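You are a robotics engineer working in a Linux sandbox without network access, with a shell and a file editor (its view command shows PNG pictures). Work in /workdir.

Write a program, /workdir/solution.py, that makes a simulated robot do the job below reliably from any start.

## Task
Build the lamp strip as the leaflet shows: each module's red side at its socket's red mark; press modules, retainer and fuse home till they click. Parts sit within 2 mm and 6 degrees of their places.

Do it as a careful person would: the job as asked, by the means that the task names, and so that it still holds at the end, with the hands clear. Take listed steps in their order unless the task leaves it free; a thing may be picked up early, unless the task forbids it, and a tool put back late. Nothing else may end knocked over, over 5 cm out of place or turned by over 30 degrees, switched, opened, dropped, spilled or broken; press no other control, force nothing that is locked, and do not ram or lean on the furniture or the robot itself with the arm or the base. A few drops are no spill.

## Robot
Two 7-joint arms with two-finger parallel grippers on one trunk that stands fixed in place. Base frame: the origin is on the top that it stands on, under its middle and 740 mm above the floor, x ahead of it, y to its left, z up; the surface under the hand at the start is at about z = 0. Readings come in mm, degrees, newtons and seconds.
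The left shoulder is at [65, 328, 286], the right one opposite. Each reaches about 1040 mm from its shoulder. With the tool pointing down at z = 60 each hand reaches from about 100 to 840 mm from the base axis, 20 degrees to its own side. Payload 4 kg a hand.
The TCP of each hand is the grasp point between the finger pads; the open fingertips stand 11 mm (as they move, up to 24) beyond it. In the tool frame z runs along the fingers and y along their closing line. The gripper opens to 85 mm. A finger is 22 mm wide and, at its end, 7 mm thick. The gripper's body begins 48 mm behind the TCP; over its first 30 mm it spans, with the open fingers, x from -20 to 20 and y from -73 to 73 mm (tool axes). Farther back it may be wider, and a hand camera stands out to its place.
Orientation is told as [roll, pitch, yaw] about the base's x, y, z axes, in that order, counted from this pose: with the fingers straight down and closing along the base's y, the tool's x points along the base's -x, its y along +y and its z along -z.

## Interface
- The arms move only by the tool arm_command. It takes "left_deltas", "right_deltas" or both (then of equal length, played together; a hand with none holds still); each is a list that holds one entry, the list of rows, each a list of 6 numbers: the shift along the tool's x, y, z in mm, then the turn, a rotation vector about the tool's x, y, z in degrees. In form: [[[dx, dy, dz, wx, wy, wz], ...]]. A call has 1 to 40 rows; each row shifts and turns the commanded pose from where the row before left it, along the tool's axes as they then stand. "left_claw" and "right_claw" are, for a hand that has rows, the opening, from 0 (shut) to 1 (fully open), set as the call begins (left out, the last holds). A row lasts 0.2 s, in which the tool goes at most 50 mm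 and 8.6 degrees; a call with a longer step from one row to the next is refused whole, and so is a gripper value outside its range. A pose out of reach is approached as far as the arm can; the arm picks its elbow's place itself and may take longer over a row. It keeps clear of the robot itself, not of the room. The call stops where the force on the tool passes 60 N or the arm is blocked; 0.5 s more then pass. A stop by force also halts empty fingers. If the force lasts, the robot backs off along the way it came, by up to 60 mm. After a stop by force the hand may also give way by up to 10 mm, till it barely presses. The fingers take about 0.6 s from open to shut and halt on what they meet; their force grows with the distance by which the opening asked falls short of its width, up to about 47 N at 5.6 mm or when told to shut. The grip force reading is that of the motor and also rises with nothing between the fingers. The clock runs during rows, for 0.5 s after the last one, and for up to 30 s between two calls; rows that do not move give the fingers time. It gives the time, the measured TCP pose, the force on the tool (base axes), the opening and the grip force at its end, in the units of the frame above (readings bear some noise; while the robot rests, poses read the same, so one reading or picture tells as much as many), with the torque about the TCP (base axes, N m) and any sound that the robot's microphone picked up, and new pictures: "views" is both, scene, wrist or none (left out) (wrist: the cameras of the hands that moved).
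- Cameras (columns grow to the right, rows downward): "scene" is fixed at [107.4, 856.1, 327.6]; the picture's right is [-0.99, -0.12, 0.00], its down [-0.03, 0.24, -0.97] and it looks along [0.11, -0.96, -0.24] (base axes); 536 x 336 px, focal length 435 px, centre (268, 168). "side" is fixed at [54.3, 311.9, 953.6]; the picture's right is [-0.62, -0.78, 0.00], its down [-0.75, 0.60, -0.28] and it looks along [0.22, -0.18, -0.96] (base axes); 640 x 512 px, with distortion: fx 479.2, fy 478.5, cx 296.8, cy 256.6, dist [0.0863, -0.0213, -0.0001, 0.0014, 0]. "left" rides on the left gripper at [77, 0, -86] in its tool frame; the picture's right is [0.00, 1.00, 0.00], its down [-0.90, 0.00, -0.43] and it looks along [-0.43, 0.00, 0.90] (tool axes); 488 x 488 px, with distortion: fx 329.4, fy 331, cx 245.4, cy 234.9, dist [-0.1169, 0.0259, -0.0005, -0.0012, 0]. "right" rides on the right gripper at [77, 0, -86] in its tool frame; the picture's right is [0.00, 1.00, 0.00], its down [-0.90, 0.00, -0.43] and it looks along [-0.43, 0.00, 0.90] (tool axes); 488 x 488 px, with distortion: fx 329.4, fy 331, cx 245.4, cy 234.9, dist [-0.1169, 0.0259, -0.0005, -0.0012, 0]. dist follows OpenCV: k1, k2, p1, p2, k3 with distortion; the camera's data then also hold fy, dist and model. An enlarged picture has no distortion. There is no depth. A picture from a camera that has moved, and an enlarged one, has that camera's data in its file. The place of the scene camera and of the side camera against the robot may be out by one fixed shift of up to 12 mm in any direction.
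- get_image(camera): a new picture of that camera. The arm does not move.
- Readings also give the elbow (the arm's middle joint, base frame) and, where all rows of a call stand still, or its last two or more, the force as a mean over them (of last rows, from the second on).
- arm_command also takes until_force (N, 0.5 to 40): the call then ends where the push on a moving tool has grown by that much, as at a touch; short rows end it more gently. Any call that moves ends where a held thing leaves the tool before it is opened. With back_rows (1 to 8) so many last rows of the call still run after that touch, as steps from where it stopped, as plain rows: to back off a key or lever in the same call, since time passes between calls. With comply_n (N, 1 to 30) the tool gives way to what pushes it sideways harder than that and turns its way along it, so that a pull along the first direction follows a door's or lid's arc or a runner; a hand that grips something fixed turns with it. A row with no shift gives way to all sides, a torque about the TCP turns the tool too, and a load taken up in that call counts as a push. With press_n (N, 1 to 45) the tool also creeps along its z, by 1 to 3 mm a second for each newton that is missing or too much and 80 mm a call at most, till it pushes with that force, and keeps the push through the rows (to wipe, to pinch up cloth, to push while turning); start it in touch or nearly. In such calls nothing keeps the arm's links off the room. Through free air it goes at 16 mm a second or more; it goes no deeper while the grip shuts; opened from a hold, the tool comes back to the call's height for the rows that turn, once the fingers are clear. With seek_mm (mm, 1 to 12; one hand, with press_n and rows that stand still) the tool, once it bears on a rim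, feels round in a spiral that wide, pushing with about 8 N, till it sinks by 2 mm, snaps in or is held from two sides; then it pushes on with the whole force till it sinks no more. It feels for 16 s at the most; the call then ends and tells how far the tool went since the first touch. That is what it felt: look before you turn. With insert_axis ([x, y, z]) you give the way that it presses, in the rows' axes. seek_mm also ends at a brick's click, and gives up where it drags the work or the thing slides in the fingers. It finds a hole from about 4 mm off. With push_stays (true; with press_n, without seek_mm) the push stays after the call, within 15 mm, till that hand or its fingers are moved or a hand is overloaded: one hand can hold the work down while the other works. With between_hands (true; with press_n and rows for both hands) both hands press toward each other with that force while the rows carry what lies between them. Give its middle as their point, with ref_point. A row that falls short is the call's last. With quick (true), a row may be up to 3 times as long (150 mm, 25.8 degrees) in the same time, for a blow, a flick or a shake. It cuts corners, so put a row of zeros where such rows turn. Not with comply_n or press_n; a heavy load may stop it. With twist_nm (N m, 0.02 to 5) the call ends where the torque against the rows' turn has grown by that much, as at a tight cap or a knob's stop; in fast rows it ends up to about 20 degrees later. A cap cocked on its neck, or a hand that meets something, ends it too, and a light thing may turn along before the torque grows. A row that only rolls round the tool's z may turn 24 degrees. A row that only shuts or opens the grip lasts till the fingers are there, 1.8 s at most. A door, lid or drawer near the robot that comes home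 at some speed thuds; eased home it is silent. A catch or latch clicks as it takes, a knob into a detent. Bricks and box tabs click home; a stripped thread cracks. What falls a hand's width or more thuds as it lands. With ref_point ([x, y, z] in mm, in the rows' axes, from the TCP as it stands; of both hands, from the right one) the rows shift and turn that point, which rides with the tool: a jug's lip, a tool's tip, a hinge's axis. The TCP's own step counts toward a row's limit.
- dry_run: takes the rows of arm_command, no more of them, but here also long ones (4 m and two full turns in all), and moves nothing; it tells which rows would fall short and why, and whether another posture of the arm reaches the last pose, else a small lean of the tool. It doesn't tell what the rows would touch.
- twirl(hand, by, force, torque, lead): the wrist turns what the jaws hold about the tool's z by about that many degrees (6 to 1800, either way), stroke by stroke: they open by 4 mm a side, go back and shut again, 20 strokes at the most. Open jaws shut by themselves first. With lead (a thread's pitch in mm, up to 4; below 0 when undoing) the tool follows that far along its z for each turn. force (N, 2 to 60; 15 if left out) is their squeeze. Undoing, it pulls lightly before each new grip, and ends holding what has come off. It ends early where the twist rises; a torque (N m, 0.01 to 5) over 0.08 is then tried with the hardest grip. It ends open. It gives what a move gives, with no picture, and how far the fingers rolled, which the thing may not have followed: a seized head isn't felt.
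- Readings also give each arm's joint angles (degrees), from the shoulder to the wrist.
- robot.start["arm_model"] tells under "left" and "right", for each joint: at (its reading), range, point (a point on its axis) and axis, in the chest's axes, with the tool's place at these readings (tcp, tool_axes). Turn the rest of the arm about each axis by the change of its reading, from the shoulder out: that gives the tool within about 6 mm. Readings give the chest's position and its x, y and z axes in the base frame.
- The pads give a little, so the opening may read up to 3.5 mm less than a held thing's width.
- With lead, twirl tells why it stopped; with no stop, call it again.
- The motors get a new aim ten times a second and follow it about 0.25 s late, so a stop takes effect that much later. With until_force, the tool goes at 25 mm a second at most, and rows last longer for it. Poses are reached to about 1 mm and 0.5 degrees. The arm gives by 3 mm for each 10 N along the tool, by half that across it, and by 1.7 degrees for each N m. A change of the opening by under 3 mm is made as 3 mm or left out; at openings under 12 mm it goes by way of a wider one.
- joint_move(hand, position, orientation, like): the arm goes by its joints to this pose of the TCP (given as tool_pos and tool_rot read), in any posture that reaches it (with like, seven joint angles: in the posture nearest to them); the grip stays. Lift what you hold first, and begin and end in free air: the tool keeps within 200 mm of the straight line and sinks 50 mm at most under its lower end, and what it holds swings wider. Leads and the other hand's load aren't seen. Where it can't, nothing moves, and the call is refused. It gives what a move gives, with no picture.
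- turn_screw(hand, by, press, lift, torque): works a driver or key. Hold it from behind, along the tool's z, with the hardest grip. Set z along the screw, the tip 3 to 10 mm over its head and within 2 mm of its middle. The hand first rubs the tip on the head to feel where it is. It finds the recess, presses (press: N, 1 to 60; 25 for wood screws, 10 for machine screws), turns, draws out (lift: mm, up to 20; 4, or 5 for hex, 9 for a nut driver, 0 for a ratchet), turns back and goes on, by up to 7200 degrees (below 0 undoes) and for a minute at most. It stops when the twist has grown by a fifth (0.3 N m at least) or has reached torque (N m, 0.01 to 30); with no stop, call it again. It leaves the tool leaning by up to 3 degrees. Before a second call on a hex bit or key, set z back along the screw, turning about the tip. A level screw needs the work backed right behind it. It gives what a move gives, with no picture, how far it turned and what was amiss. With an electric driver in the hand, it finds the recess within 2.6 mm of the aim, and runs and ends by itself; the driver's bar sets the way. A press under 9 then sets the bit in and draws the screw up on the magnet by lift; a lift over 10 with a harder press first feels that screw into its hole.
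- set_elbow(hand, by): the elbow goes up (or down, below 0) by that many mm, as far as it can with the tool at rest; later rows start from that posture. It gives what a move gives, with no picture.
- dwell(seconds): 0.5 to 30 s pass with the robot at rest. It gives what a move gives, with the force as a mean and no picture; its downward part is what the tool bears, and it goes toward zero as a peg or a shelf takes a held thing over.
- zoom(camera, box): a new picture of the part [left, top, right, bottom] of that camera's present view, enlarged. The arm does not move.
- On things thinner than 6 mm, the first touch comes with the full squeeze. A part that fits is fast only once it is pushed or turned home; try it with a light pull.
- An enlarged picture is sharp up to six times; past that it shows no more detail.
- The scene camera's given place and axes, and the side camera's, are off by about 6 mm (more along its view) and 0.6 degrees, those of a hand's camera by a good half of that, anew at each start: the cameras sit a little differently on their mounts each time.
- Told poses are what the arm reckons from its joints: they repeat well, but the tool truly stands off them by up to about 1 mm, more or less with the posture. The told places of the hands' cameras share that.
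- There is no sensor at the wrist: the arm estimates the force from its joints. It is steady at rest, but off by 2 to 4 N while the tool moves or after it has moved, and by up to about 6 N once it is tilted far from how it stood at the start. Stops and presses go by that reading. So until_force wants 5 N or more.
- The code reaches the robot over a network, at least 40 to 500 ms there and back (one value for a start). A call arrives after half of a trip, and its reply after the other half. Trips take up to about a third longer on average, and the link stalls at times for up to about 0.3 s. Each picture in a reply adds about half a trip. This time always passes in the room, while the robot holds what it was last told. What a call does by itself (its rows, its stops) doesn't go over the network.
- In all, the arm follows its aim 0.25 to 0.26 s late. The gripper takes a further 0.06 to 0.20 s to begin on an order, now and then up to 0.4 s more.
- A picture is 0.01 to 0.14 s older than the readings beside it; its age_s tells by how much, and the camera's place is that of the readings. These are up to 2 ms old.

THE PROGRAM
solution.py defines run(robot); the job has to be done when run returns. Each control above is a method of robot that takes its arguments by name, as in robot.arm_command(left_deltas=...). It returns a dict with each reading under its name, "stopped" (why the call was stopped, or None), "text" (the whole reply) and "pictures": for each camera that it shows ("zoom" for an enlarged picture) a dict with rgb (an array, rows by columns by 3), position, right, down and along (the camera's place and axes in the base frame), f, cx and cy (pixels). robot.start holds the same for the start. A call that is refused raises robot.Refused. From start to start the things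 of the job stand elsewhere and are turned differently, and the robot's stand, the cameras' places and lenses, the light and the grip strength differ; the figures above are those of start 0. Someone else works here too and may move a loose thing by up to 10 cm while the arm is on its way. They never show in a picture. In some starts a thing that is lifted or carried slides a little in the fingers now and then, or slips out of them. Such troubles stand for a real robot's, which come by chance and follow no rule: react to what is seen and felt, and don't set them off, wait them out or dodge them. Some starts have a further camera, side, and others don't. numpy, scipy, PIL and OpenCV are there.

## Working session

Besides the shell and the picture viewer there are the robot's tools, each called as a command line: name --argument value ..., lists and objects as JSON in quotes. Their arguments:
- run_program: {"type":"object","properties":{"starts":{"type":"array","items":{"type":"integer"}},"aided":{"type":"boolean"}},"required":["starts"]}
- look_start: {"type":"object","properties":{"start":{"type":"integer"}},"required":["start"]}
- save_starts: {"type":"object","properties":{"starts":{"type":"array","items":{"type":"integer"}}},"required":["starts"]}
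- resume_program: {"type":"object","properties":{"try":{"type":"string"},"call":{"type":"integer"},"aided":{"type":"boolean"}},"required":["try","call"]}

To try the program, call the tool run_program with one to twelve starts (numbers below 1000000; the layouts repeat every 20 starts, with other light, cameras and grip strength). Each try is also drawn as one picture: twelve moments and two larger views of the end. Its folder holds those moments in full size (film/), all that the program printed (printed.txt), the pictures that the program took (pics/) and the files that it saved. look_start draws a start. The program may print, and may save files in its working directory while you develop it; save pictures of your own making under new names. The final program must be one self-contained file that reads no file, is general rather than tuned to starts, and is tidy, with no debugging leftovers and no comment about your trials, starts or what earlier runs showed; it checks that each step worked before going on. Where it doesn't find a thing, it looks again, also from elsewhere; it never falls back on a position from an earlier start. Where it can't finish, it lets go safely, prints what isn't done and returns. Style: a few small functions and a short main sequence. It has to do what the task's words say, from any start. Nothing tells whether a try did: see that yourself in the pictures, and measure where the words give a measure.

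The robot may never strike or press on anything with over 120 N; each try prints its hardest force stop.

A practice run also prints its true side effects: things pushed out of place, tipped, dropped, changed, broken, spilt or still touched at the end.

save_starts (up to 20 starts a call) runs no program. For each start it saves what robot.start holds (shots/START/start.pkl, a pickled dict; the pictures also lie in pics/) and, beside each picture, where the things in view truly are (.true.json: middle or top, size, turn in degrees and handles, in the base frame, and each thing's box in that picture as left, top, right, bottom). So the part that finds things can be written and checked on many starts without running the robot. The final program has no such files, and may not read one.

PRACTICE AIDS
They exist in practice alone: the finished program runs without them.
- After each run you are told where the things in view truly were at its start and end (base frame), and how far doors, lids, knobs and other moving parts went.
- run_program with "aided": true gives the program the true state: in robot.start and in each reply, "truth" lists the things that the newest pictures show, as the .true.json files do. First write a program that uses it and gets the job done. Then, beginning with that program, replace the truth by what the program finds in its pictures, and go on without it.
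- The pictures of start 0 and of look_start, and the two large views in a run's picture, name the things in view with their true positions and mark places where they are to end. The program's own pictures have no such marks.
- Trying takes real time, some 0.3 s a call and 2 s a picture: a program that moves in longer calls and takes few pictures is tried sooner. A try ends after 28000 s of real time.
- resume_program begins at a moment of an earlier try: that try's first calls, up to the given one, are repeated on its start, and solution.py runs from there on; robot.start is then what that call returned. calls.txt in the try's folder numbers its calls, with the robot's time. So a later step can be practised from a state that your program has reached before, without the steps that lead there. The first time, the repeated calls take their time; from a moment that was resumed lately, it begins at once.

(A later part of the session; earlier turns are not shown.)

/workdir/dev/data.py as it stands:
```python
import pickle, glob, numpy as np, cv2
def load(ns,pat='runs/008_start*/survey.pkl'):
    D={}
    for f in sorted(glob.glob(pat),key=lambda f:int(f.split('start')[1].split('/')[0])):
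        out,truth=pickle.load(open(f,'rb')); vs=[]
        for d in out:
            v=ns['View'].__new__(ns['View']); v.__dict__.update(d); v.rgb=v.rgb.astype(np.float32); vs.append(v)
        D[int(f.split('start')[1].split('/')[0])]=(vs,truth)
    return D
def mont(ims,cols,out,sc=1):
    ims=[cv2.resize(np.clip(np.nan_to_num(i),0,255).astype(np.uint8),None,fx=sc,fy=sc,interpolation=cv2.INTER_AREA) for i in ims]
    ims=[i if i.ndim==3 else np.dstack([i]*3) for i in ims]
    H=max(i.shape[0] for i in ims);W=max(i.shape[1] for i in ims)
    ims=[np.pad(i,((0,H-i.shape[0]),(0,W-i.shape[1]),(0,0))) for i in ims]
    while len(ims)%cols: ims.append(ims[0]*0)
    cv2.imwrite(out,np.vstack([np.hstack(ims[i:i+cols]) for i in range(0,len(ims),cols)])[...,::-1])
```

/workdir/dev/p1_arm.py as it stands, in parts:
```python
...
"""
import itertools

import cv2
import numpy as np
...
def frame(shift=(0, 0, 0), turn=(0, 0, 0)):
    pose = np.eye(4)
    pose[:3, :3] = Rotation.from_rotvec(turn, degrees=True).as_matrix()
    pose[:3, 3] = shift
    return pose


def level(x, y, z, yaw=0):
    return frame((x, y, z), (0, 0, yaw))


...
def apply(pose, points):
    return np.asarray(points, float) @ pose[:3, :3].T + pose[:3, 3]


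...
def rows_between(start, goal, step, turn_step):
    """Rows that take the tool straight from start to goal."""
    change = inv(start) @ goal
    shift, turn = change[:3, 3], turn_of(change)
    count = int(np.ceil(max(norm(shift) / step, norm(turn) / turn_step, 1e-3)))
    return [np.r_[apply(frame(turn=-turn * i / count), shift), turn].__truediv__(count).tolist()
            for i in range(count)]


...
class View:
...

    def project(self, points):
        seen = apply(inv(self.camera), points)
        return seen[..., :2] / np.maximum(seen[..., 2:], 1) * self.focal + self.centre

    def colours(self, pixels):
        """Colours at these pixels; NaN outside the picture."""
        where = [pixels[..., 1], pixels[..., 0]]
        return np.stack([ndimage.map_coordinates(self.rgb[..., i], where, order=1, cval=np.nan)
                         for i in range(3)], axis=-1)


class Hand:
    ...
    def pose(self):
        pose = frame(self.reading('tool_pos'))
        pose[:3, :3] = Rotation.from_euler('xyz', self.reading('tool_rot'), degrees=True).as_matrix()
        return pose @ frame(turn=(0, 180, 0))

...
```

View /tmp/a.png

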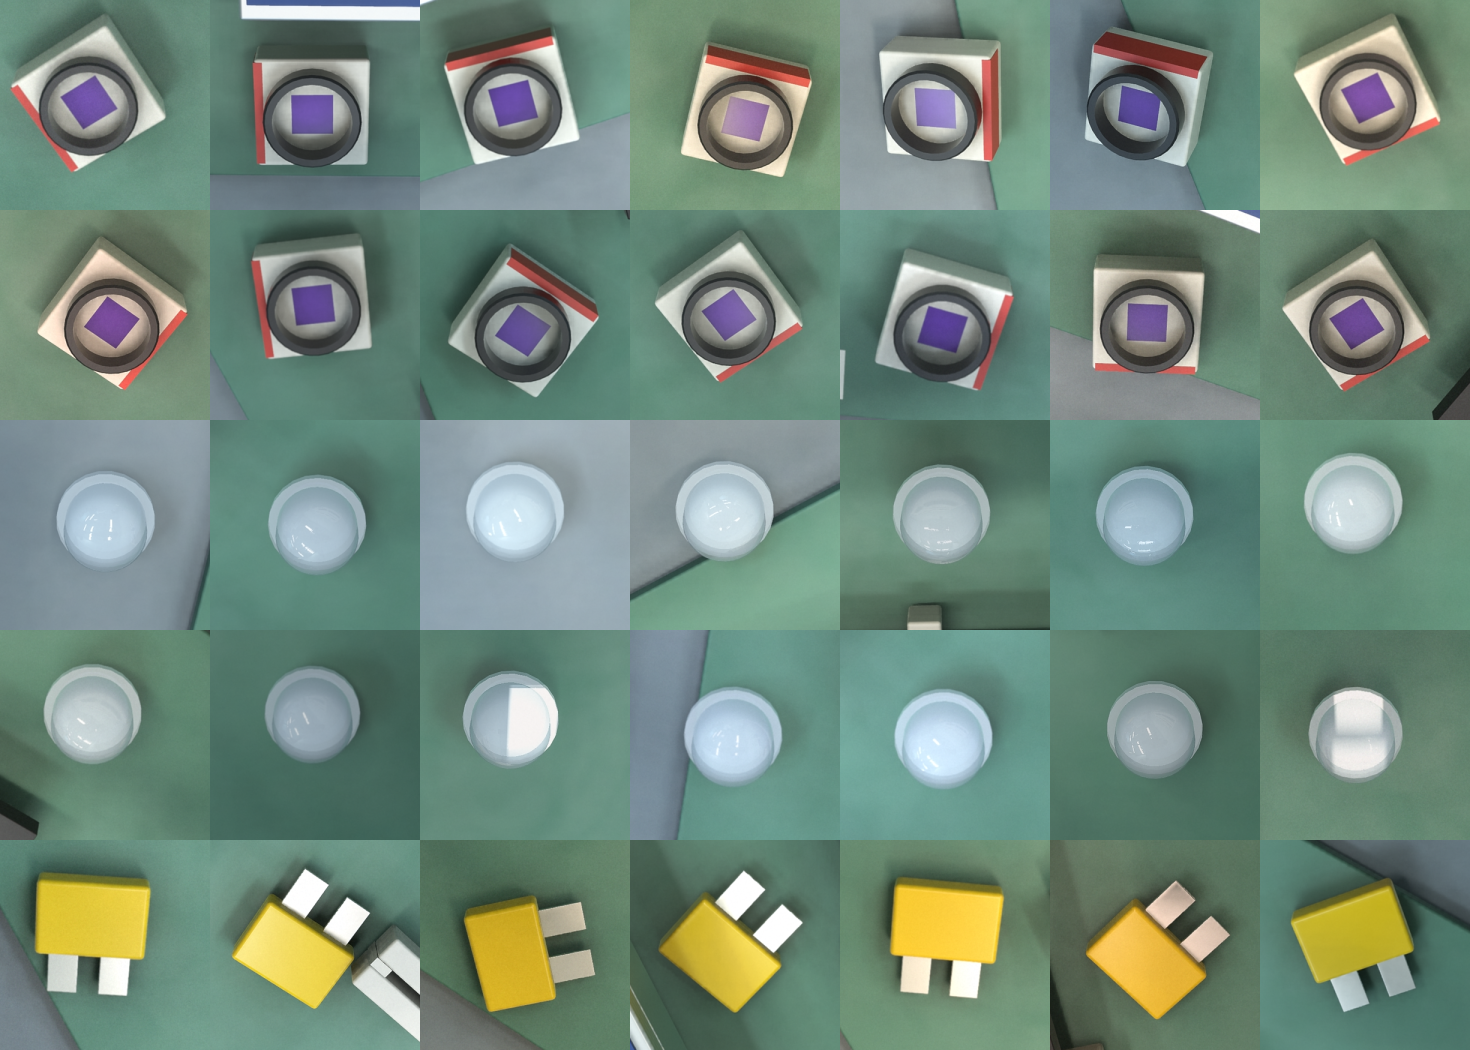

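```bash
cd /workdir && cat > /tmp/w.py <<'E'
import json,glob,numpy as np
for s in range(20):
    T={}
    for f in glob.glob(f'shots/{s}/pics/*.true.json'):
        d=json.load(open(f))
        for t in (d if isinstance(d,list) else d.get('things',d)):
            if 'centre' in t: T[(t['name'],tuple(t['centre']))]=t
    g=lambda k:[t for t in T.values() if k in t['name']]
    f=lambda k:' '.join('(%d,%d,%d|%d%s)'%(*t['centre'],t['yaw'],'/%d'%t['tilt'] if t['tilt'] not in(0,90) else '') for t in g(k))
    print(s,'mat',f('kit board'),'leaf',f('leaflet'),'sink',f('sink'),'ret',f('retainer'),'\n    fuse',f('fuse'),'mod',f('module'),'lens',f('frosted'), [k[0] for k in T if not any(x in k[0] for x in('kit board','leaflet','sink','retainer','fuse','module','frosted'))])
E
python3 /tmp/w.py
```

```text
0 mat (305,90,10|-90) leaf (586,71,133|-89) sink (245,90,40|-90) ret (365,90,22|-90) 
    fuse (443,-118,11|47) mod (170,295,16|132) (288,364,16|86) (385,285,16|-154) lens (209,-243,19|52) (381,-147,19|8) (426,-9,19|-58) ['beige work t-shirt']
1 mat (355,140,10|-90) leaf (631,94,133|-90) sink (295,140,40|-90) ret (415,140,22|-90) 
    fuse (486,-81,11|63) mod (230,253,16|-179) (357,385,16|-93) (443,343,16|67) lens (174,34,13|3) (348,-132,19|-90) (296,-45,19|41) ['beige work t-shirt']
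2 mat (305,90,10|-90) leaf (589,103,133|-90) sink (245,90,40|-90) ret (365,90,22|-90) 
    fuse (399,-100,11|-86) mod (174,193,16|85) (210,323,16|-124) (355,307,16|-58) lens (54,-94,13|-40) (303,-190,19|178) (309,172,19|-167) []
3 mat (357,52,10|-89) leaf (625,40,133|-90) sink (297,51,40|-89) ret (417,53,22|-89) 
    fuse (488,-138,11|134) mod (230,308,16|99) (291,329,16|177) (412,207,16|-19) lens (267,-249,19|-157) (400,-233,19|166) (335,-157,19|-15) ['beige work t-shirt']
4 mat (355,40,10|-90) leaf (632,-10,133|-88) sink (295,40,40|-90) ret (415,40,22|-90) 
    fuse (418,-103,11|101) mod (216,134,16|-93) (254,240,16|-133) (433,188,16|127) lens (165,93,13|-177) (292,-189,19|165) (475,-35,19|-3) []
5 mat (355,40,10|-90) leaf (631,109,133|-92) sink (315,41,40|81) ret (415,40,22|-90) 
    fuse (479,-125,11|140) mod (196,184,14|81/15) (291,326,16|-167) (343,214,16|-141) lens (194,-35,13|129) (328,-203,19|29) (477,-16,19|93) []
6 mat (360,96,10|-90) leaf (627,92,133|-89) sink (300,95,40|-90) ret (420,96,22|-90) 
    fuse (364,65,11|27) mod (206,233,16|150/18) (263,349,16|115) (370,174,16|-98) lens (161,157,13|-49) (306,-208,19|142) (466,-126,19|-176) ['beige work t-shirt']
7 mat (305,90,10|-90) leaf (582,77,133|-89) sink (245,90,40|-90) ret (365,90,22|-90) 
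    fuse (446,-68,11|-22) mod (160,206,16|-141) (291,364,16|41) (358,254,16|-10) lens (178,-47,19|-140) (384,-168,19|109) (424,55,19|87) ['beige work t-shirt']
8 mat (355,140,10|-90) leaf (628,119,133|-88) sink (295,140,40|-90) ret (415,140,22|-90) 
    fuse (464,-70,11|62) mod (197,338,14|-83/16) (362,422,16|-124) (410,296,16|-38) lens (275,-89,19|109) (311,-207,19|63) (470,38,19|42) []
9 mat (355,-10,10|-90) leaf (620,-13,133|-89) sink (295,-10,40|-90) ret (415,-10,22|-90) 
    fuse (472,-68,11|149) mod (221,199,16|102) (286,232,16|-109) (425,200,16|128) lens (153,-117,13|-133) (370,-309,19|101) (483,-188,19|47) []
10 mat (355,40,10|-90) leaf (629,27,133|-90) sink (295,40,40|-90) ret (415,40,22|-90) 
    fuse (469,23,11|34) mod (242,218,16|-108) (313,273,16|10) (418,197,16|-139) lens (212,7,19|55) (454,-240,19|171) (492,-82,19|-21) []
11 mat (355,40,10|-90) leaf (629,60,133|-88) sink (295,40,40|-90) ret (415,40,22|-90) 
    fuse (475,-49,11|117) mod (291,205,16|61) (355,305,16|164) (405,192,16|-35) lens (236,-258,19|-135) (476,-193,19|125) (320,-182,19|88) ['beige work t-shirt']
12 mat (305,-10,10|-90) leaf (578,-31,133|-88) sink (245,-10,40|-90) ret (365,-10,22|-90) 
    fuse (436,-226,11|-117) mod (188,177,16|-113) (317,284,16|-49) (419,120,16|-51) lens (105,-125,13|-26) (352,-308,19|44) (327,-159,19|-157) []
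13 mat (355,90,10|-90) leaf (629,72,133|-89) sink (295,90,40|-90) ret (415,90,22|-90) 
    fuse (426,-62,11|95) mod (294,314,16|38) (335,372,16|178) (385,280,16|-110) lens (135,19,13|-10) (461,-160,19|-94) (370,-56,19|-176) []
14 mat (305,140,10|-90) leaf (571,116,133|-89) sink (245,140,40|-90) ret (365,140,22|-90) 
    fuse (314,58,11|3) mod (192,333,16|-11) (298,423,16|10) (388,361,16|69) lens (166,4,19|-84) (258,-206,19|-100) (246,-44,19|-78) ['beige work t-shirt']
15 mat (305,140,10|-90) leaf (585,148,133|-89) sink (245,140,40|-90) ret (365,140,22|-90) 
    fuse (297,-8,11|99) mod (141,303,14|53/11) (248,439,16|-57) (333,282,16|-129) lens (233,-129,19|55) (351,-106,19|12) (420,-17,19|92) ['beige work t-shirt']
16 mat (308,-5,10|-89) leaf (581,-21,133|-90) sink (248,-6,40|-89) ret (368,-4,22|-89) 
    fuse (421,-40,11|-136) mod (180,231,16|30) (238,259,16|-4) (310,162,16|-152) lens (212,-332,19|111) (423,-274,19|-138) (430,-217,19|-11) ['beige work t-shirt']
17 mat (306,-68,10|-91) leaf (582,-86,133|-92) sink (246,-67,40|-91) ret (366,-68,22|-91) 
    fuse (441,-163,11|-87) mod (174,48,16|-72) (248,202,16|-5) (357,73,16|-22) lens (144,-116,13|-28) (304,-301,19|162) (311,-231,19|-32) []
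18 mat (305,-10,10|-90) leaf (582,-25,133|-91) sink (245,-10,40|-90) ret (365,-10,22|-90) 
    fuse (258,-197,11|-15) mod (223,239,16|-166) (289,267,16|-38) (312,116,16|-105) lens (172,-177,19|-73) (394,-254,19|-88) (313,-87,19|104) []
19 mat (305,140,10|-90) leaf (575,140,133|-90) sink (245,140,40|-90) ret (365,140,22|-90) 
    fuse (303,195,11|-8) mod (215,330,16|-90) (263,377,16|13) (438,285,16|170) lens (102,132,13|-51) (443,-103,19|10) (438,11,19|113) ['beige work t-shirt']
```

```bash
cd /workdir && cat > dev/p2_sight.py <<'E'


# ---------------------------------------------------------------- what the things look like

BRIGHT, DARK = (.3, .3, .4), (-.2, -.5, -.3)
RED, YELLOW, PURPLE, BLUE = (1, -.6, -.4), (.6, .4, -1), (0, -1, 1), (-.6, -.4, 0)


def rectangle(x, y, length, width, step):
    """Points round a rectangle, with their outward normals."""
    def spread(size):
        count = max(2, round(size / step))
        return (np.arange(count) - (count - 1) / 2) * (size - 1.5) / count
    return np.array([(x + t, y + s * width / 2, 0, s) for s in (-1, 1) for t in spread(length)]
                    + [(x + s * length / 2, y + t, s, 0) for s in (-1, 1) for t in spread(width)])


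def circle(x, diameter, count):
    normals = np.exp(2j * np.pi * np.arange(count) / count).view(float).reshape(-1, 2)
    return np.c_[normals * diameter / 2 + [x, 0], normals]


def hole(outline):
    return outline * [1, 1, -1, -1]


def wall(outline, colour, bottom, top=None):
    """Edges of a shape that has more of a colour than what lies round it. The camera sees
    the bottom edge of a wall that faces it and the top edge of one that faces away."""
    return np.c_[outline, np.tile([bottom, bottom if top is None else top, *colour], (len(outline), 1))]


def block(length, width, bottom, top, x=0, y=0):
    return np.array([[x - length / 2, y - width / 2, bottom], [x + length / 2, y + width / 2, top]])


@dataclass(eq=False)
class Kind:
    name: str
    edges: np.ndarray   # x, y, normal (2), bottom, top, colour (3)
    blocks: list        # the room that it takes
    period: int         # it looks the same after this turn
    cell: float         # grid on which it is searched
    base: float = 0     # height of its origin over what it stands on

    @property
    def radius(self):
        return norm(self.edges[:, :2], axis=1).max()


@dataclass(eq=False)
class Thing:
    kind: Kind
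    pose: np.ndarray

    @property
    def place(self):
        return self.pose[:3, 3]


SOCKETS, PEGS, HOLDER = (-80, -20, 40), (-116, 76), 110
MAT_Z = 6

_corners = rectangle(0, 0, 29.4, 29.4, 3.5)
_corners = _corners[(abs(_corners[:, :2]).min(axis=1) > 7) & (_corners[:, 1] > -12)]
_stripe = rectangle(0, -13.9, 30, 2.4, 4)
_blades = np.vstack([rectangle(x, -16, 7.6, 13, 3.5) for x in (-6.7, 6.7)])

SINK = Kind('heat sink', np.vstack(
    [wall(rectangle(0, 0, 255, 64, 14), BLUE, 0), wall(rectangle(-20, 27, 70, 7, 9), BRIGHT, 0)]
    + [wall(rectangle(x, -22.6, 30, 6, 6), RED, 0) for x in SOCKETS]
    + [wall(rectangle(x + dx, 0, 5, 14, 7), YELLOW, 0) for x in SOCKETS for dx in (-7, 7)]),
    [block(260, 72, -32, 0), block(157, 37, 0, 4.5, -20), block(18, 34, 0, 13, HOLDER)]
    + [block(15, 15, 0, 23.4, x) for x in PEGS] + [block(7, 7, 0, 36, x) for x in PEGS], 360, 3, 31.6)
MODULE = Kind('module', np.vstack([
    wall(rectangle(0, 0, 11, 11, 3), PURPLE, 14.3), wall(circle(0, 26.4, 16), DARK, 14, 20.5),
    wall(hole(circle(0, 21, 12)), DARK, 14, 20.5), wall(_corners, BRIGHT, 13.8),
    wall(_stripe[_stripe[:, 3] < 0], RED, 7, 14),
    wall(_stripe[(_stripe[:, 3] > 0) & (abs(_stripe[:, 0]) > 7)], RED, 14)]),
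    [block(30, 30, 0, 14), block(24, 24, 0, 20.5)], 360, 1.5)
LENS = Kind('lens', wall(circle(0, 27, 36), BRIGHT, 5, 8), [block(27, 27, 0, 8), block(21, 21, 0, 25)], 1, 1.5)
RETAINER = Kind('retainer', np.vstack(
    [wall(rectangle(0, 0, 214, 40, 12), DARK, 0, 8)]
    + [wall(hole(circle(x, 23, 10)), DARK, 0, 8) for x in (-60, 0, 60)]),
    [block(214, 40, 0, 8)], 180, 3, 12)
FUSE = Kind('fuse', np.vstack([
    wall(rectangle(0, 0, 29, 19, 3), YELLOW, .5, 8.5), wall(_blades[_blades[:, 3] < 1], (.7, 0, .3), 4, 5)]),
    [block(29, 19, 0, 9), block(21, 13, 0, 5, 0, -16)], 360, 1.5)
STAND = Kind('stand', np.vstack([wall(rectangle(0, 0, 34, 18, 4), BRIGHT, 13),
                                 wall(rectangle(0, 0, 22, 3, 4), DARK, 13)]), [block(34, 18, 0, 13)], 180, 1.5)


# ---------------------------------------------------------------- finding things in pictures

def search(view, kind, z, low, high, count=1):
    """The places between two corners where the picture looks most like the thing: (score, pose)."""
    rim = int(kind.radius / kind.cell) + 3
    xs, ys = (np.arange(a - rim * kind.cell, b + rim * kind.cell, kind.cell) for a, b in zip(low, high))
    grid = np.stack(np.meshgrid(xs, ys, z, indexing='ij'), axis=-1)[:, :, 0]
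    inner = grid[rim:-rim, rim:-rim]
    layers = {}

    def shade(spot, height, colour):
        if (height, colour) not in layers:
            layers[height, colour] = view.colours(view.project(grid + [0, 0, height])) @ np.float32(colour)
        i, j = np.round(spot / kind.cell).astype(int) + rim
        return layers[height, colour][i:i + inner.shape[0], j:j + inner.shape[1]]

    best, best_yaw = np.full(inner.shape[:2], -1.0), np.zeros(inner.shape[:2])
    toward = np.float32(view.camera[:2, 3] - inner[..., :2])
    for yaw in np.arange(0, kind.period, np.degrees(2 * kind.cell / kind.radius)):
        turn = level(0, 0, 0, yaw)[:2, :2]
        score = np.zeros(inner.shape[:2], np.float32)
        for edge in kind.edges:
            spot, normal, colour = turn @ edge[:2], turn @ edge[2:4] * kind.cell, tuple(edge[6:])
            steps = [shade(spot - normal, h, colour) - shade(spot + normal, h, colour) for h in {*edge[4:6]}]
            ...
E
echo
```

```text
(no output)
```

```bash
cd /workdir && python3 - <<'E'
s=open('dev/p2_sight.py').read()
s=s[:s.index('def search(')]
s+='''def slopes(view, grid, bottom, top, *colour):
    """At each point of a level grid, the way out of such a wall as a complex number up to 1."""
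    toward = (view.camera[:2, 3] - grid[..., :2]) @ [1, 1j]
    field = 0
    for height, side in ((bottom, 1), (top, -1)):
        shade = view.colours(view.project(grid + [0, 0, height])) @ colour
        fall = -np.nan_to_num(ndimage.gaussian_filter(shade, .7, (1, 0)) + 1j * ndimage.gaussian_filter(shade, .7, (0, 1)))
        field = field + fall / (abs(fall) + 4) * (side * (fall * toward.conj()).real > 0)
    return field.astype(np.complex64)


def search(view, kind, z, low, high, count):
    """Level poses between two corners at which the picture looks most like the thing."""
    rim = int(kind.radius / kind.cell) + 2
    xs, ys = (np.arange(a - rim * kind.cell, b + rim * kind.cell, kind.cell) for a, b in zip(low, high))
    grid = np.stack(np.meshgrid(xs, ys, z, indexing='ij'), axis=-1)[:, :, 0]
    fields = {look: slopes(view, grid, *look) for look in set(map(tuple, kind.edges[:, 4:]))}
    rows, columns = len(xs) - 2 * rim, len(ys) - 2 * rim
    best, best_yaw = np.full((rows, columns), -np.inf), np.zeros((rows, columns))
    for yaw in np.arange(0, kind.period, np.degrees(2 * kind.cell / kind.radius)):
        turn, score = np.exp(1j * np.radians(yaw)), 0
        for edge in kind.edges:
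            spot, normal = complex(*edge[:2]) * turn / kind.cell, complex(*edge[2:4]) * turn
            i, j = rim + round(spot.real), rim + round(spot.imag)
            score += (fields[tuple(edge[4:])][i:i + rows, j:j + columns] * np.complex64(normal.conjugate())).real
        best_yaw[score > best] = yaw
        best = np.maximum(best, score)
    peaks = np.argwhere(best == ndimage.maximum_filter(best, 2 * round(8 / kind.cell) + 1))
    peaks = sorted(map(tuple, peaks), key=lambda peak: -best[peak])[:count]
    global LAST; LAST=[best[p]/len(kind.edges) for p in peaks]
    return [level(xs[i + rim], ys[j + rim], z, best_yaw[i, j]) for i, j in peaks]


def trace(view, edges, pose, reach):
    """Finds a thing's edges within reach of where they should lie. Gives a function that tells
    how far they are from the edges of the thing at some pose, seen through some camera."""
    eye = apply(inv(pose), view.camera[:3, 3])
    faces = np.sum((eye[:2] - edges[:, :2]) * edges[:, 2:4], axis=1) > 0
    points = np.c_[edges[:, :2], np.where(faces, edges[:, 4], edges[:, 5])]
    pixels = view.project(apply(pose, points))
    along = view.project(apply(pose, points + np.c_[-edges[:, 3], edges[:, 2], 0 * faces] * .1)) - pixels
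    along /= np.maximum(norm(along, axis=1, keepdims=True), 1e-9)
    across = along[:, ::-1] * [-1, 1] * np.sign(eye[2] - points[:, 2:])
    scale = view.focal / norm(eye - points, axis=1)
    blur = max(1, view.focal / 700)
    span = reach * np.median(scale) + 2 * blur
    steps = np.arange(-span, span, blur / 2)
    spots = pixels[:, None, None] + across[:, None, None] * steps[:, None, None] \\
        + along[:, None, None] * np.array([-1, 0, 1])[:, None] * blur
    profile = np.einsum('esac,ec->es', view.colours(spots), edges[:, 6:]) / 3
    fall = np.nan_to_num(-ndimage.gaussian_filter1d(profile, 1.5, order=1, mode='nearest'))
    peak = (fall * np.exp(-(steps / span) ** 2))[:, 1:-1].argmax(axis=1) + 1
    before, top, after = (fall[np.arange(len(fall)), peak + i] for i in (-1, 0, 1))
    bend = np.minimum(before - 2 * top + after, -1e-6)
    offset = steps[peak] + np.clip((before - after) / bend / 2, -2, 2) * blur / 2
    seen = top > 1.5
    found = pixels + across * offset[:, None]
    return lambda pose, mount=None: (
        np.sum((view.project(apply(pose, points), mount) - found) * across, axis=1) / scale)[seen]


def settle(misses, freedom, tolerance):
    """The change, small against freedom, that best does away with most misses."""
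    def costs(amounts):
        return np.r_[tolerance * np.arctan(misses(amounts * freedom) / tolerance), amounts * .3]
    return least_squares(costs, np.zeros(len(freedom)), max_nfev=12, diff_step=None).x * freedom


def fit(view, kind, pose, freedom, reaches=(3, 1.5, .8, .5)):
    """Lays a thing's edges onto the picture; gives its pose and the share of edges that agree.
    Freedom tells how far it may be shifted along, and turned about, each of its axes."""
    placed = pose
    for reach in reaches:
        misses = trace(view, kind.edges, placed, reach)
        ...
'''
open('dev/p2_sight.py','w').write(s)
E
```

```text
(no output)
```

```bash
cd /workdir && ls -la dev && cat dev/p2_sight.py
```

```text
total 72
drwxr-xr-x 2 agent agent 4096 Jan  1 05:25 .
drwxr-xr-x 7 agent agent 4096 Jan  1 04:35 ..
-rw-r--r-- 1 agent agent  950 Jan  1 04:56 data.py
-rw-r--r-- 1 agent agent 2078 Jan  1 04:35 lib0.py
-rw-r--r-- 1 agent agent  599 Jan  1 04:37 mont.py
-rw-r--r-- 1 agent agent 8694 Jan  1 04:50 p1_arm.py
-rw-r--r-- 1 agent agent 8431 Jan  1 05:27 p2_sight.py
-rw-r--r-- 1 agent agent  329 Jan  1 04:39 t1.py
-rw-r--r-- 1 agent agent 1268 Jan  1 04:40 t2.py
-rw-r--r-- 1 agent agent 3939 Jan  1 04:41 t3.py
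-rw-r--r-- 1 agent agent 1247 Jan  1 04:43 t4.py
-rw-r--r-- 1 agent agent 1856 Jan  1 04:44 t5.py
-rw-r--r-- 1 agent agent 2640 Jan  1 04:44 t6.py


# ---------------------------------------------------------------- what the things look like

BRIGHT, DARK = (.3, .3, .4), (-.2, -.5, -.3)
RED, YELLOW, PURPLE, BLUE = (1, -.6, -.4), (.6, .4, -1), (0, -1, 1), (-.6, -.4, 0)


def rectangle(x, y, length, width, step):
    """Points round a rectangle, with their outward normals."""
    def spread(size):
        count = max(2, round(size / step))
        return (np.arange(count) - (count - 1) / 2) * (size - 1.5) / count
    return np.array([(x + t, y + s * width / 2, 0, s) for s in (-1, 1) for t in spread(length)]
                    + [(x + s * length / 2, y + t, s, 0) for s in (-1, 1) for t in spread(width)])


def circle(x, diameter, count):
    normals = np.exp(2j * np.pi * np.arange(count) / count).view(float).reshape(-1, 2)
    return np.c_[normals * diameter / 2 + [x, 0], normals]


def hole(outline):
    return outline * [1, 1, -1, -1]


def wall(outline, colour, bottom, top=None):
    """Edges of a shape that has more of a colour than what lies round it. The camera sees
    the bottom edge of a wall that faces it and the top edge of one that faces away."""
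    return np.c_[outline, np.tile([bottom, bottom if top is None else top, *colour], (len(outline), 1))]


def block(length, width, bottom, top, x=0, y=0):
    return np.array([[x - length / 2, y - width / 2, bottom], [x + length / 2, y + width / 2, top]])


@dataclass(eq=False)
class Kind:
    name: str
    edges: np.ndarray   # x, y, normal (2), bottom, top, colour (3)
    blocks: list        # the room that it takes
    period: int         # it looks the same after this turn
    cell: float         # grid on which it is searched
    base: float = 0     # height of its origin over what it stands on

    @property
    def radius(self):
        return norm(self.edges[:, :2], axis=1).max()


@dataclass(eq=False)
class Thing:
    kind: Kind
    pose: np.ndarray

    @property
    def place(self):
        return self.pose[:3, 3]


SOCKETS, PEGS, HOLDER = (-80, -20, 40), (-116, 76), 110
MAT_Z = 6

_corners = rectangle(0, 0, 29.4, 29.4, 3.5)
_corners = _corners[(abs(_corners[:, :2]).min(axis=1) > 7) & (_corners[:, 1] > -12)]
_stripe = rectangle(0, -13.9, 30, 2.4, 4)
_blades = np.vstack([rectangle(x, -16, 7.6, 13, 3.5) for x in (-6.7, 6.7)])

SINK = Kind('heat sink', np.vstack(
    [wall(rectangle(0, 0, 255, 64, 14), BLUE, 0), wall(rectangle(-20, 27, 70, 7, 9), BRIGHT, 0)]
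    + [wall(rectangle(x, -22.6, 30, 6, 6), RED, 0) for x in SOCKETS]
    + [wall(rectangle(x + dx, 0, 5, 14, 7), YELLOW, 0) for x in SOCKETS for dx in (-7, 7)]),
    [block(260, 72, -32, 0), block(157, 37, 0, 4.5, -20), block(18, 34, 0, 13, HOLDER)]
    + [block(15, 15, 0, 23.4, x) for x in PEGS] + [block(7, 7, 0, 36, x) for x in PEGS], 360, 3, 31.6)
MODULE = Kind('module', np.vstack([
    wall(rectangle(0, 0, 11, 11, 3), PURPLE, 14.3), wall(circle(0, 26.4, 16), DARK, 14, 20.5),
    wall(hole(circle(0, 21, 12)), DARK, 14, 20.5), wall(_corners, BRIGHT, 13.8),
    wall(_stripe[_stripe[:, 3] < 0], RED, 7, 14),
    wall(_stripe[(_stripe[:, 3] > 0) & (abs(_stripe[:, 0]) > 7)], RED, 14)]),
    [block(30, 30, 0, 14), block(24, 24, 0, 20.5)], 360, 1.5)
LENS = Kind('lens', wall(circle(0, 27, 36), BRIGHT, 5, 8), [block(27, 27, 0, 8), block(21, 21, 0, 25)], 1, 1.5)
RETAINER = Kind('retainer', np.vstack(
    [wall(rectangle(0, 0, 214, 40, 12), DARK, 0, 8)]
    + [wall(hole(circle(x, 23, 10)), DARK, 0, 8) for x in (-60, 0, 60)]),
    [block(214, 40, 0, 8)], 180, 3, 12)
FUSE = Kind('fuse', np.vstack([
    wall(rectangle(0, 0, 29, 19, 3), YELLOW, .5, 8.5), wall(_blades[_blades[:, 3] < 1], (.7, 0, .3), 4, 5)]),
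    [block(29, 19, 0, 9), block(21, 13, 0, 5, 0, -16)], 360, 1.5)
STAND = Kind('stand', np.vstack([wall(rectangle(0, 0, 34, 18, 4), BRIGHT, 13),
                                 wall(rectangle(0, 0, 22, 3, 4), DARK, 13)]), [block(34, 18, 0, 13)], 180, 1.5)


# ---------------------------------------------------------------- finding things in pictures

def slopes(view, grid, bottom, top, *colour):
    """At each point of a level grid, the way out of such a wall as a complex number up to 1."""
    toward = (view.camera[:2, 3] - grid[..., :2]) @ [1, 1j]
    field = 0
    for height, side in ((bottom, 1), (top, -1)):
        shade = view.colours(view.project(grid + [0, 0, height])) @ colour
        fall = -np.nan_to_num(ndimage.gaussian_filter(shade, .7, (1, 0)) + 1j * ndimage.gaussian_filter(shade, .7, (0, 1)))
        field = field + fall / (abs(fall) + 4) * (side * (fall * toward.conj()).real > 0)
    return field.astype(np.complex64)


def search(view, kind, z, low, high, count):
    """Level poses between two corners at which the picture looks most like the thing."""
    rim = int(kind.radius / kind.cell) + 2
    xs, ys = (np.arange(a - rim * kind.cell, b + rim * kind.cell, kind.cell) for a, b in zip(low, high))
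    grid = np.stack(np.meshgrid(xs, ys, z, indexing='ij'), axis=-1)[:, :, 0]
    fields = {look: slopes(view, grid, *look) for look in set(map(tuple, kind.edges[:, 4:]))}
    rows, columns = len(xs) - 2 * rim, len(ys) - 2 * rim
    best, best_yaw = np.full((rows, columns), -np.inf), np.zeros((rows, columns))
    for yaw in np.arange(0, kind.period, np.degrees(2 * kind.cell / kind.radius)):
        turn, score = np.exp(1j * np.radians(yaw)), 0
        for edge in kind.edges:
            spot, normal = complex(*edge[:2]) * turn / kind.cell, complex(*edge[2:4]) * turn
            i, j = rim + round(spot.real), rim + round(spot.imag)
            score += (fields[tuple(edge[4:])][i:i + rows, j:j + columns] * np.complex64(normal.conjugate())).real
        best_yaw[score > best] = yaw
        best = np.maximum(best, score)
    peaks = np.argwhere(best == ndimage.maximum_filter(best, 2 * round(8 / kind.cell) + 1))
    peaks = sorted(map(tuple, peaks), key=lambda peak: -best[peak])[:count]
    global LAST; LAST=[best[p]/len(kind.edges) for p in peaks]
    return [level(xs[i + rim], ys[j + rim], z, best_yaw[i, j]) for i, j in peaks]


def trace(view, edges, pose, reach):
    """Finds a thing's edges within reach of where they should lie. Gives a function that tells
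    how far they are from the edges of the thing at some pose, seen through some camera."""
    eye = apply(inv(pose), view.camera[:3, 3])
    faces = np.sum((eye[:2] - edges[:, :2]) * edges[:, 2:4], axis=1) > 0
    points = np.c_[edges[:, :2], np.where(faces, edges[:, 4], edges[:, 5])]
    pixels = view.project(apply(pose, points))
    along = view.project(apply(pose, points + np.c_[-edges[:, 3], edges[:, 2], 0 * faces] * .1)) - pixels
    along /= np.maximum(norm(along, axis=1, keepdims=True), 1e-9)
    across = along[:, ::-1] * [-1, 1] * np.sign(eye[2] - points[:, 2:])
    scale = view.focal / norm(eye - points, axis=1)
    blur = max(1, view.focal / 700)
    span = reach * np.median(scale) + 2 * blur
    steps = np.arange(-span, span, blur / 2)
    spots = pixels[:, None, None] + across[:, None, None] * steps[:, None, None] \
        + along[:, None, None] * np.array([-1, 0, 1])[:, None] * blur
    profile = np.einsum('esac,ec->es', view.colours(spots), edges[:, 6:]) / 3
    fall = np.nan_to_num(-ndimage.gaussian_filter1d(profile, 1.5, order=1, mode='nearest'))
    peak = (fall * np.exp(-(steps / span) ** 2))[:, 1:-1].argmax(axis=1) + 1
    before, top, after = (fall[np.arange(len(fall)), peak + i] for i in (-1, 0, 1))
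    bend = np.minimum(before - 2 * top + after, -1e-6)
    offset = steps[peak] + np.clip((before - after) / bend / 2, -2, 2) * blur / 2
    seen = top > 1.5
    found = pixels + across * offset[:, None]
    return lambda pose, mount=None: (
        np.sum((view.project(apply(pose, points), mount) - found) * across, axis=1) / scale)[seen]


def settle(misses, freedom, tolerance):
    """The change, small against freedom, that best does away with most misses."""
    def costs(amounts):
        return np.r_[tolerance * np.arctan(misses(amounts * freedom) / tolerance), amounts * .3]
    return least_squares(costs, np.zeros(len(freedom)), max_nfev=12, diff_step=None).x * freedom


def fit(view, kind, pose, freedom, reaches=(3, 1.5, .8, .5)):
    """Lays a thing's edges onto the picture; gives its pose and the share of edges that agree.
    Freedom tells how far it may be shifted along, and turned about, each of its axes."""
    placed = pose
    for reach in reaches:
        misses = trace(view, kind.edges, placed, reach)
        ...
```

```bash
cd /workdir && python3 - <<'E'
s=open('dev/p2_sight.py').read()
s=s[:s.index('def trace(')]
s+='''def trace(view, edges, pose, reach):
    """Finds a thing's edges within reach of where they should lie. Gives a function that tells,
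    for a pose of the thing in the camera's frame, by how many mm it misses each of them."""
    eye = apply(inv(pose), view.camera[:3, 3])
    faces = np.sum((eye[:2] - edges[:, :2]) * edges[:, 2:4], axis=1) > 0
    points = np.c_[edges[:, :2], np.where(faces, edges[:, 4], edges[:, 5])]
    pixels = view.project(apply(pose, points))
    along = view.project(apply(pose, points + np.c_[-edges[:, 3], edges[:, 2], 0 * faces] * .1)) - pixels
    along /= np.maximum(norm(along, axis=1, keepdims=True), 1e-9)
    across = along[:, ::-1] * [-1, 1] * np.sign(eye[2] - points[:, 2:])
    scale = view.focal / norm(eye - points, axis=1)
    blur = max(1, view.focal / 700)
    span = reach * np.median(scale) + 2 * blur
    steps = np.arange(-span, span, blur / 2)
    lines = pixels[:, None] + across[:, None] * steps[:, None]
    colours = np.mean([view.colours(lines + along[:, None] * blur * i) for i in (-1, 0, 1)], axis=0)
    profile = np.einsum('esc,ec->es', colours, edges[:, 6:])
    fall = np.nan_to_num(-ndimage.gaussian_filter1d(profile, 1.5, order=1, mode='nearest'))
    crest = (fall[:, 1:-1] > fall[:, :-2]) & (fall[:, 1:-1] >= fall[:, 2:]) & (fall[:, 1:-1] > 1.2)
    peak = (crest * fall[:, 1:-1] * np.exp(-(steps[1:-1] / span) ** 2)).argmax(axis=1) + 1
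    seen = crest.any(axis=1)
    before, top, after = (fall[np.arange(len(fall)), peak + i] for i in (-1, 0, 1))
    offset = steps[peak] + (before - after) / np.minimum(before - 2 * top + after, -1e-6) * blur / 4
    found = pixels + across * offset[:, None]
    return lambda local: (np.sum((view.pixels(apply(local, points)) - found) * across, axis=1) / scale)[seen]


def settle(misses, freedom, tolerance, change):
    """The change, small against freedom, that best does away with most misses."""
    def costs(trial):
        return np.r_[tolerance * np.arctan(misses(trial) / tolerance), .3 * trial / freedom]
    return least_squares(costs, change, x_scale=freedom, max_nfev=12).x


def fit(view, kind, pose, freedom, reach=3, pivot=None):
    """Lays a thing's edges onto the picture; gives the share that agree and the pose. Freedom
    tells how far it may be shifted along and turned about each axis of the pivot (or its own)."""
    pivot = pose if pivot is None else pivot
    to_camera, from_pivot = inv(view.camera) @ pivot, inv(pivot) @ pose
    grain = max(.3, .5 * norm(to_camera[:3, 3]) / view.focal)

    def placed(change):
        return to_camera @ frame(change[:3], change[3:]) @ from_pivot

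    change = np.zeros(6)
    for span in np.geomspace(reach, 1.5 * grain, 5):
        misses = trace(view, kind.edges, view.camera @ placed(change), span)
        change = settle(lambda trial: misses(placed(trial)), np.array(freedom, float), span / 2, change)
    return np.sum(abs(misses(placed(change))) < grain) / len(kind.edges), view.camera @ placed(change)
'''
open('dev/p2_sight.py','w').write(s)
a=open('dev/p1_arm.py').read()
a=a.replace('''    def project(self, points):
        seen = apply(inv(self.camera), points)
        return seen[..., :2] / np.maximum(seen[..., 2:], 1) * self.focal + self.centre
''','''    def pixels(self, seen):
        return seen[..., :2] / np.maximum(seen[..., 2:], 1) * self.focal + self.centre

    def project(self, points):
        return self.pixels(apply(inv(self.camera), points))
''').replace("import itertools\n","import itertools\nfrom dataclasses import dataclass\n")
a=a.replace('''    return [np.r_[apply(frame(turn=-turn * i / count), shift), turn].__truediv__(count).tolist()
            for i in range(count)]''','''    return [(np.r_[apply(frame(turn=-turn * i / count), shift), turn] / count).tolist() for i in range(count)]''')
open('dev/p1_arm.py','w').write(a)
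E
cat > dev/ns.py <<'E'
import glob,sys,numpy as np,cv2
sys.path.insert(0,'/workdir/dev')
for f in sorted(glob.glob('/workdir/dev/p[0-9]_*.py')): exec(compile(open(f).read(),f,'exec'))
import data
np.set_printoptions(suppress=True,precision=2,linewidth=170)
def draw(view,kind,pose,im=None,col=(0,255,255)):
    im=np.ascontiguousarray(view.rgb.astype(np.uint8)) if im is None else im
    e=kind.edges;eye=apply(inv(pose),view.camera[:3,3]);faces=np.sum((eye[:2]-e[:,:2])*e[:,2:4],axis=1)>0
    for u in view.project(apply(pose,np.c_[e[:,:2],np.where(faces,e[:,4],e[:,5])])):
        if abs(u).max()<2000: cv2.circle(im,tuple(int(a) for a in u*16),16,col,-1,cv2.LINE_AA,4)
    return im
KN={'sink':SINK,'module':MODULE,'frosted':LENS,'fuse':FUSE,'retainer':RETAINER}
def kind_of(t): return next((k for n,k in KN.items() if n in t['name']),None)
E
cat > /tmp/w.py <<'E'
exec(open('dev/ns.py').read())
import time
D=data.load(globals())
for s in (2,6,15):
    vs,tr=D[s]
    for v in [v for v in vs if v.tag=='wide']:
        for kind in (SINK,RETAINER,MODULE,LENS,FUSE,STAND):
            t=time.time()
            c=search(v,kind,6+kind.base,(20,-450),(530,550),6); t1=time.time()-t
            o=[]
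            for p,sc in zip(c,LAST):
                sh,q=fit(v,kind,p,(10,10,4,1,1,10))
                ok=any(kind_of(t) is kind and norm(q[:2,3]-t['centre'][:2])<15 for t in tr)
                o.append('%s%.2f/%.2f'%('*' if ok else ' ',sc,sh))
            print(s,v.hand,kind.name.ljust(10),'%.1fs %.1fs'%(t1,time.time()-t-t1),*o)
E
python3 /tmp/w.py
```

```text
2 left heat sink  1.2s 0.2s *0.45/0.81  0.36/0.51  0.34/0.49  0.28/0.21  0.27/0.19  0.27/0.13
2 left retainer   0.3s 0.2s  0.55/0.47  0.48/0.35  0.41/0.33  0.41/0.49 *0.39/0.72  0.38/0.21
2 left module     1.0s 0.2s *0.63/0.74  0.28/0.36  0.28/0.24  0.27/0.15  0.27/0.18  0.24/0.24
2 left lens       0.1s 0.1s *0.92/0.81 *0.89/0.72 *0.87/0.94  0.76/0.44  0.75/0.42  0.71/0.47
2 left fuse       0.7s 0.1s *0.94/0.90  0.49/0.48  0.45/0.42  0.45/0.52  0.44/0.38  0.43/0.38
2 left stand      0.3s 0.1s  0.92/1.00  0.55/0.70  0.54/0.50  0.49/0.53  0.49/0.62  0.49/0.60
2 right heat sink  1.2s 0.2s *0.62/0.69  0.41/0.47  0.34/0.39  0.30/0.16  0.29/0.22  0.28/0.24
2 right retainer   0.2s 0.2s  0.58/0.39  0.50/0.38  0.45/0.24  0.43/0.33  0.43/0.22  0.41/0.29
2 right module     0.9s 0.2s *0.72/0.79 *0.71/0.62 *0.62/0.59  0.25/0.21  0.25/0.24  0.24/0.27
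2 right lens       0.1s 0.1s *0.89/1.00  0.71/0.47  0.67/0.33  0.66/0.47  0.55/0.28  0.54/0.33
2 right fuse       0.6s 0.1s *0.83/0.90  0.49/0.38  0.49/0.35  0.48/0.44  0.48/0.40  0.47/0.33
2 right stand      0.3s 0.1s  0.90/1.00  0.62/0.62  0.55/0.55  0.54/0.57  0.54/0.53  0.53/0.57
6 left heat sink  1.1s 0.2s *0.43/0.65  0.33/0.40  0.29/0.36  0.26/0.26  0.23/0.09  0.21/0.14
6 left retainer   0.2s 0.2s  0.42/0.35  0.42/0.26 *0.38/0.42  0.36/0.17  0.34/0.15  0.34/0.15
6 left module     1.0s 0.1s *0.59/0.56  0.28/0.24  0.26/0.18  0.26/0.24  0.25/0.21  0.25/0.29
6 left lens       0.1s 0.1s *0.84/0.92 *0.81/0.78 *0.77/0.72  0.74/0.42  0.73/0.50  0.72/0.44
6 left fuse       0.7s 0.1s *0.89/0.88  0.52/0.42  0.50/0.44  0.48/0.42  0.44/0.40  0.42/0.27
6 left stand      0.3s 0.1s  0.90/1.00  0.59/0.75  0.55/0.75  0.50/0.40  0.47/0.42  0.46/0.42
6 right heat sink  1.1s 0.2s *0.50/0.73  0.38/0.39  0.30/0.42  0.30/0.19  0.24/0.12  0.22/0.13
6 right retainer   0.3s 0.2s  0.47/0.32 *0.40/0.64  0.38/0.25  0.35/0.15  0.34/0.24  0.34/0.24
6 right module     0.9s 0.2s *0.75/0.89 *0.74/0.61 *0.55/0.56  0.26/0.36  0.26/0.30  0.25/0.27
6 right lens       0.1s 0.1s *0.88/0.83 *0.76/0.69  0.70/0.47  0.68/0.42  0.67/0.56  0.55/0.28
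6 right fuse       0.7s 0.1s *0.92/0.96  0.43/0.38  0.43/0.38  0.43/0.29  0.42/0.35  0.42/0.48
6 right stand      0.3s 0.1s  0.93/1.00  0.58/0.70  0.51/0.40  0.51/0.62  0.50/0.42  0.49/0.45
15 left heat sink  1.2s 0.2s *0.42/0.62  0.42/0.51  0.30/0.14  0.27/0.37  0.26/0.16  0.25/0.24
15 left retainer   0.2s 0.1s  0.46/0.38  0.42/0.39  0.38/0.43  0.36/0.28  0.35/0.47  0.35/0.24
15 left module     0.9s 0.2s  0.28/0.23  0.27/0.29  0.27/0.24  0.25/0.21  0.24/0.18  0.23/0.18
15 left lens       0.1s 0.1s *0.86/0.78 *0.86/0.86 *0.82/0.72  0.71/0.39  0.71/0.44  0.56/0.33
15 left fuse       0.7s 0.1s *0.91/0.92  0.48/0.54  0.45/0.38  0.45/0.40  0.45/0.38  0.44/0.38
15 left stand      0.4s 0.1s  0.92/1.00  0.63/0.75  0.50/0.60  0.49/0.40  0.48/0.45  0.48/0.62
15 right heat sink  1.1s 0.2s *0.49/0.78  0.43/0.26  0.35/0.42  0.29/0.22  0.28/0.17  0.28/0.21
15 right retainer   0.2s 0.1s  0.58/0.44  0.46/0.32 *0.44/0.56  0.38/0.46  0.38/0.31  0.38/0.51
15 right module     0.9s 0.1s *0.70/0.77 *0.60/0.71 *0.57/0.65  0.27/0.27  0.26/0.27  0.24/0.21
15 right lens       0.1s 0.1s *0.89/0.81 *0.87/0.75 *0.87/0.83  0.68/0.47  0.63/0.56  0.62/0.42
15 right fuse       0.6s 0.1s *0.93/0.81  0.46/0.35  0.46/0.33  0.45/0.37  0.45/0.40  0.45/0.42
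15 right stand      0.3s 0.1s  0.94/1.00  0.58/0.75  0.55/0.70  0.51/0.45  0.50/0.42  0.46/0.55
```

```bash
cd /workdir && cat > /tmp/w.py <<'E'
exec(open('dev/ns.py').read())
D=data.load(globals())
ims=[]
for s in (2,6,15):
    vs,tr=D[s]
    t=[t for t in tr if 'sink' in t['name']][0]
    for v in [v for v in vs if v.tag=='calz' and v.hand=='right']:
        c=search(v,SINK,37.6,np.array(t['centre'][:2])-100,np.array(t['centre'][:2])+100,3)
        r=[fit(v,SINK,p,(10,10,6,1,1,10),4) for p in c]
        print(s,np.round(LAST,2),[round(x[0],2) for x in r])
        ims.append(draw(v,SINK,max(r,key=lambda x:x[0])[1]))
data.mont(ims,3,'/tmp/a.png',1)
E
python3 /tmp/w.py
```

```text
2 [0.47 0.41 0.32] [np.float64(0.72), np.float64(0.47), np.float64(0.44)]
2 [0.54 0.39 0.34] [np.float64(0.79), np.float64(0.48), np.float64(0.47)]
2 [0.65 0.43 0.39] [np.float64(0.87), np.float64(0.56), np.float64(0.53)]
6 [0.53 0.37 0.33] [np.float64(0.78), np.float64(0.5), np.float64(0.25)]
6 [0.59 0.4  0.39] [np.float64(0.83), np.float64(0.5), np.float64(0.51)]
6 [0.56 0.4  0.39] [np.float64(0.88), np.float64(0.55), np.float64(0.54)]
15 [0.43 0.37 0.3 ] [np.float64(0.78), np.float64(0.51), np.float64(0.46)]
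15 [0.54 0.35 0.34] [np.float64(0.81), np.float64(0.49), np.float64(0.49)]
15 [0.61 0.42 0.38] [np.float64(0.85), np.float64(0.55), np.float64(0.54)]
```

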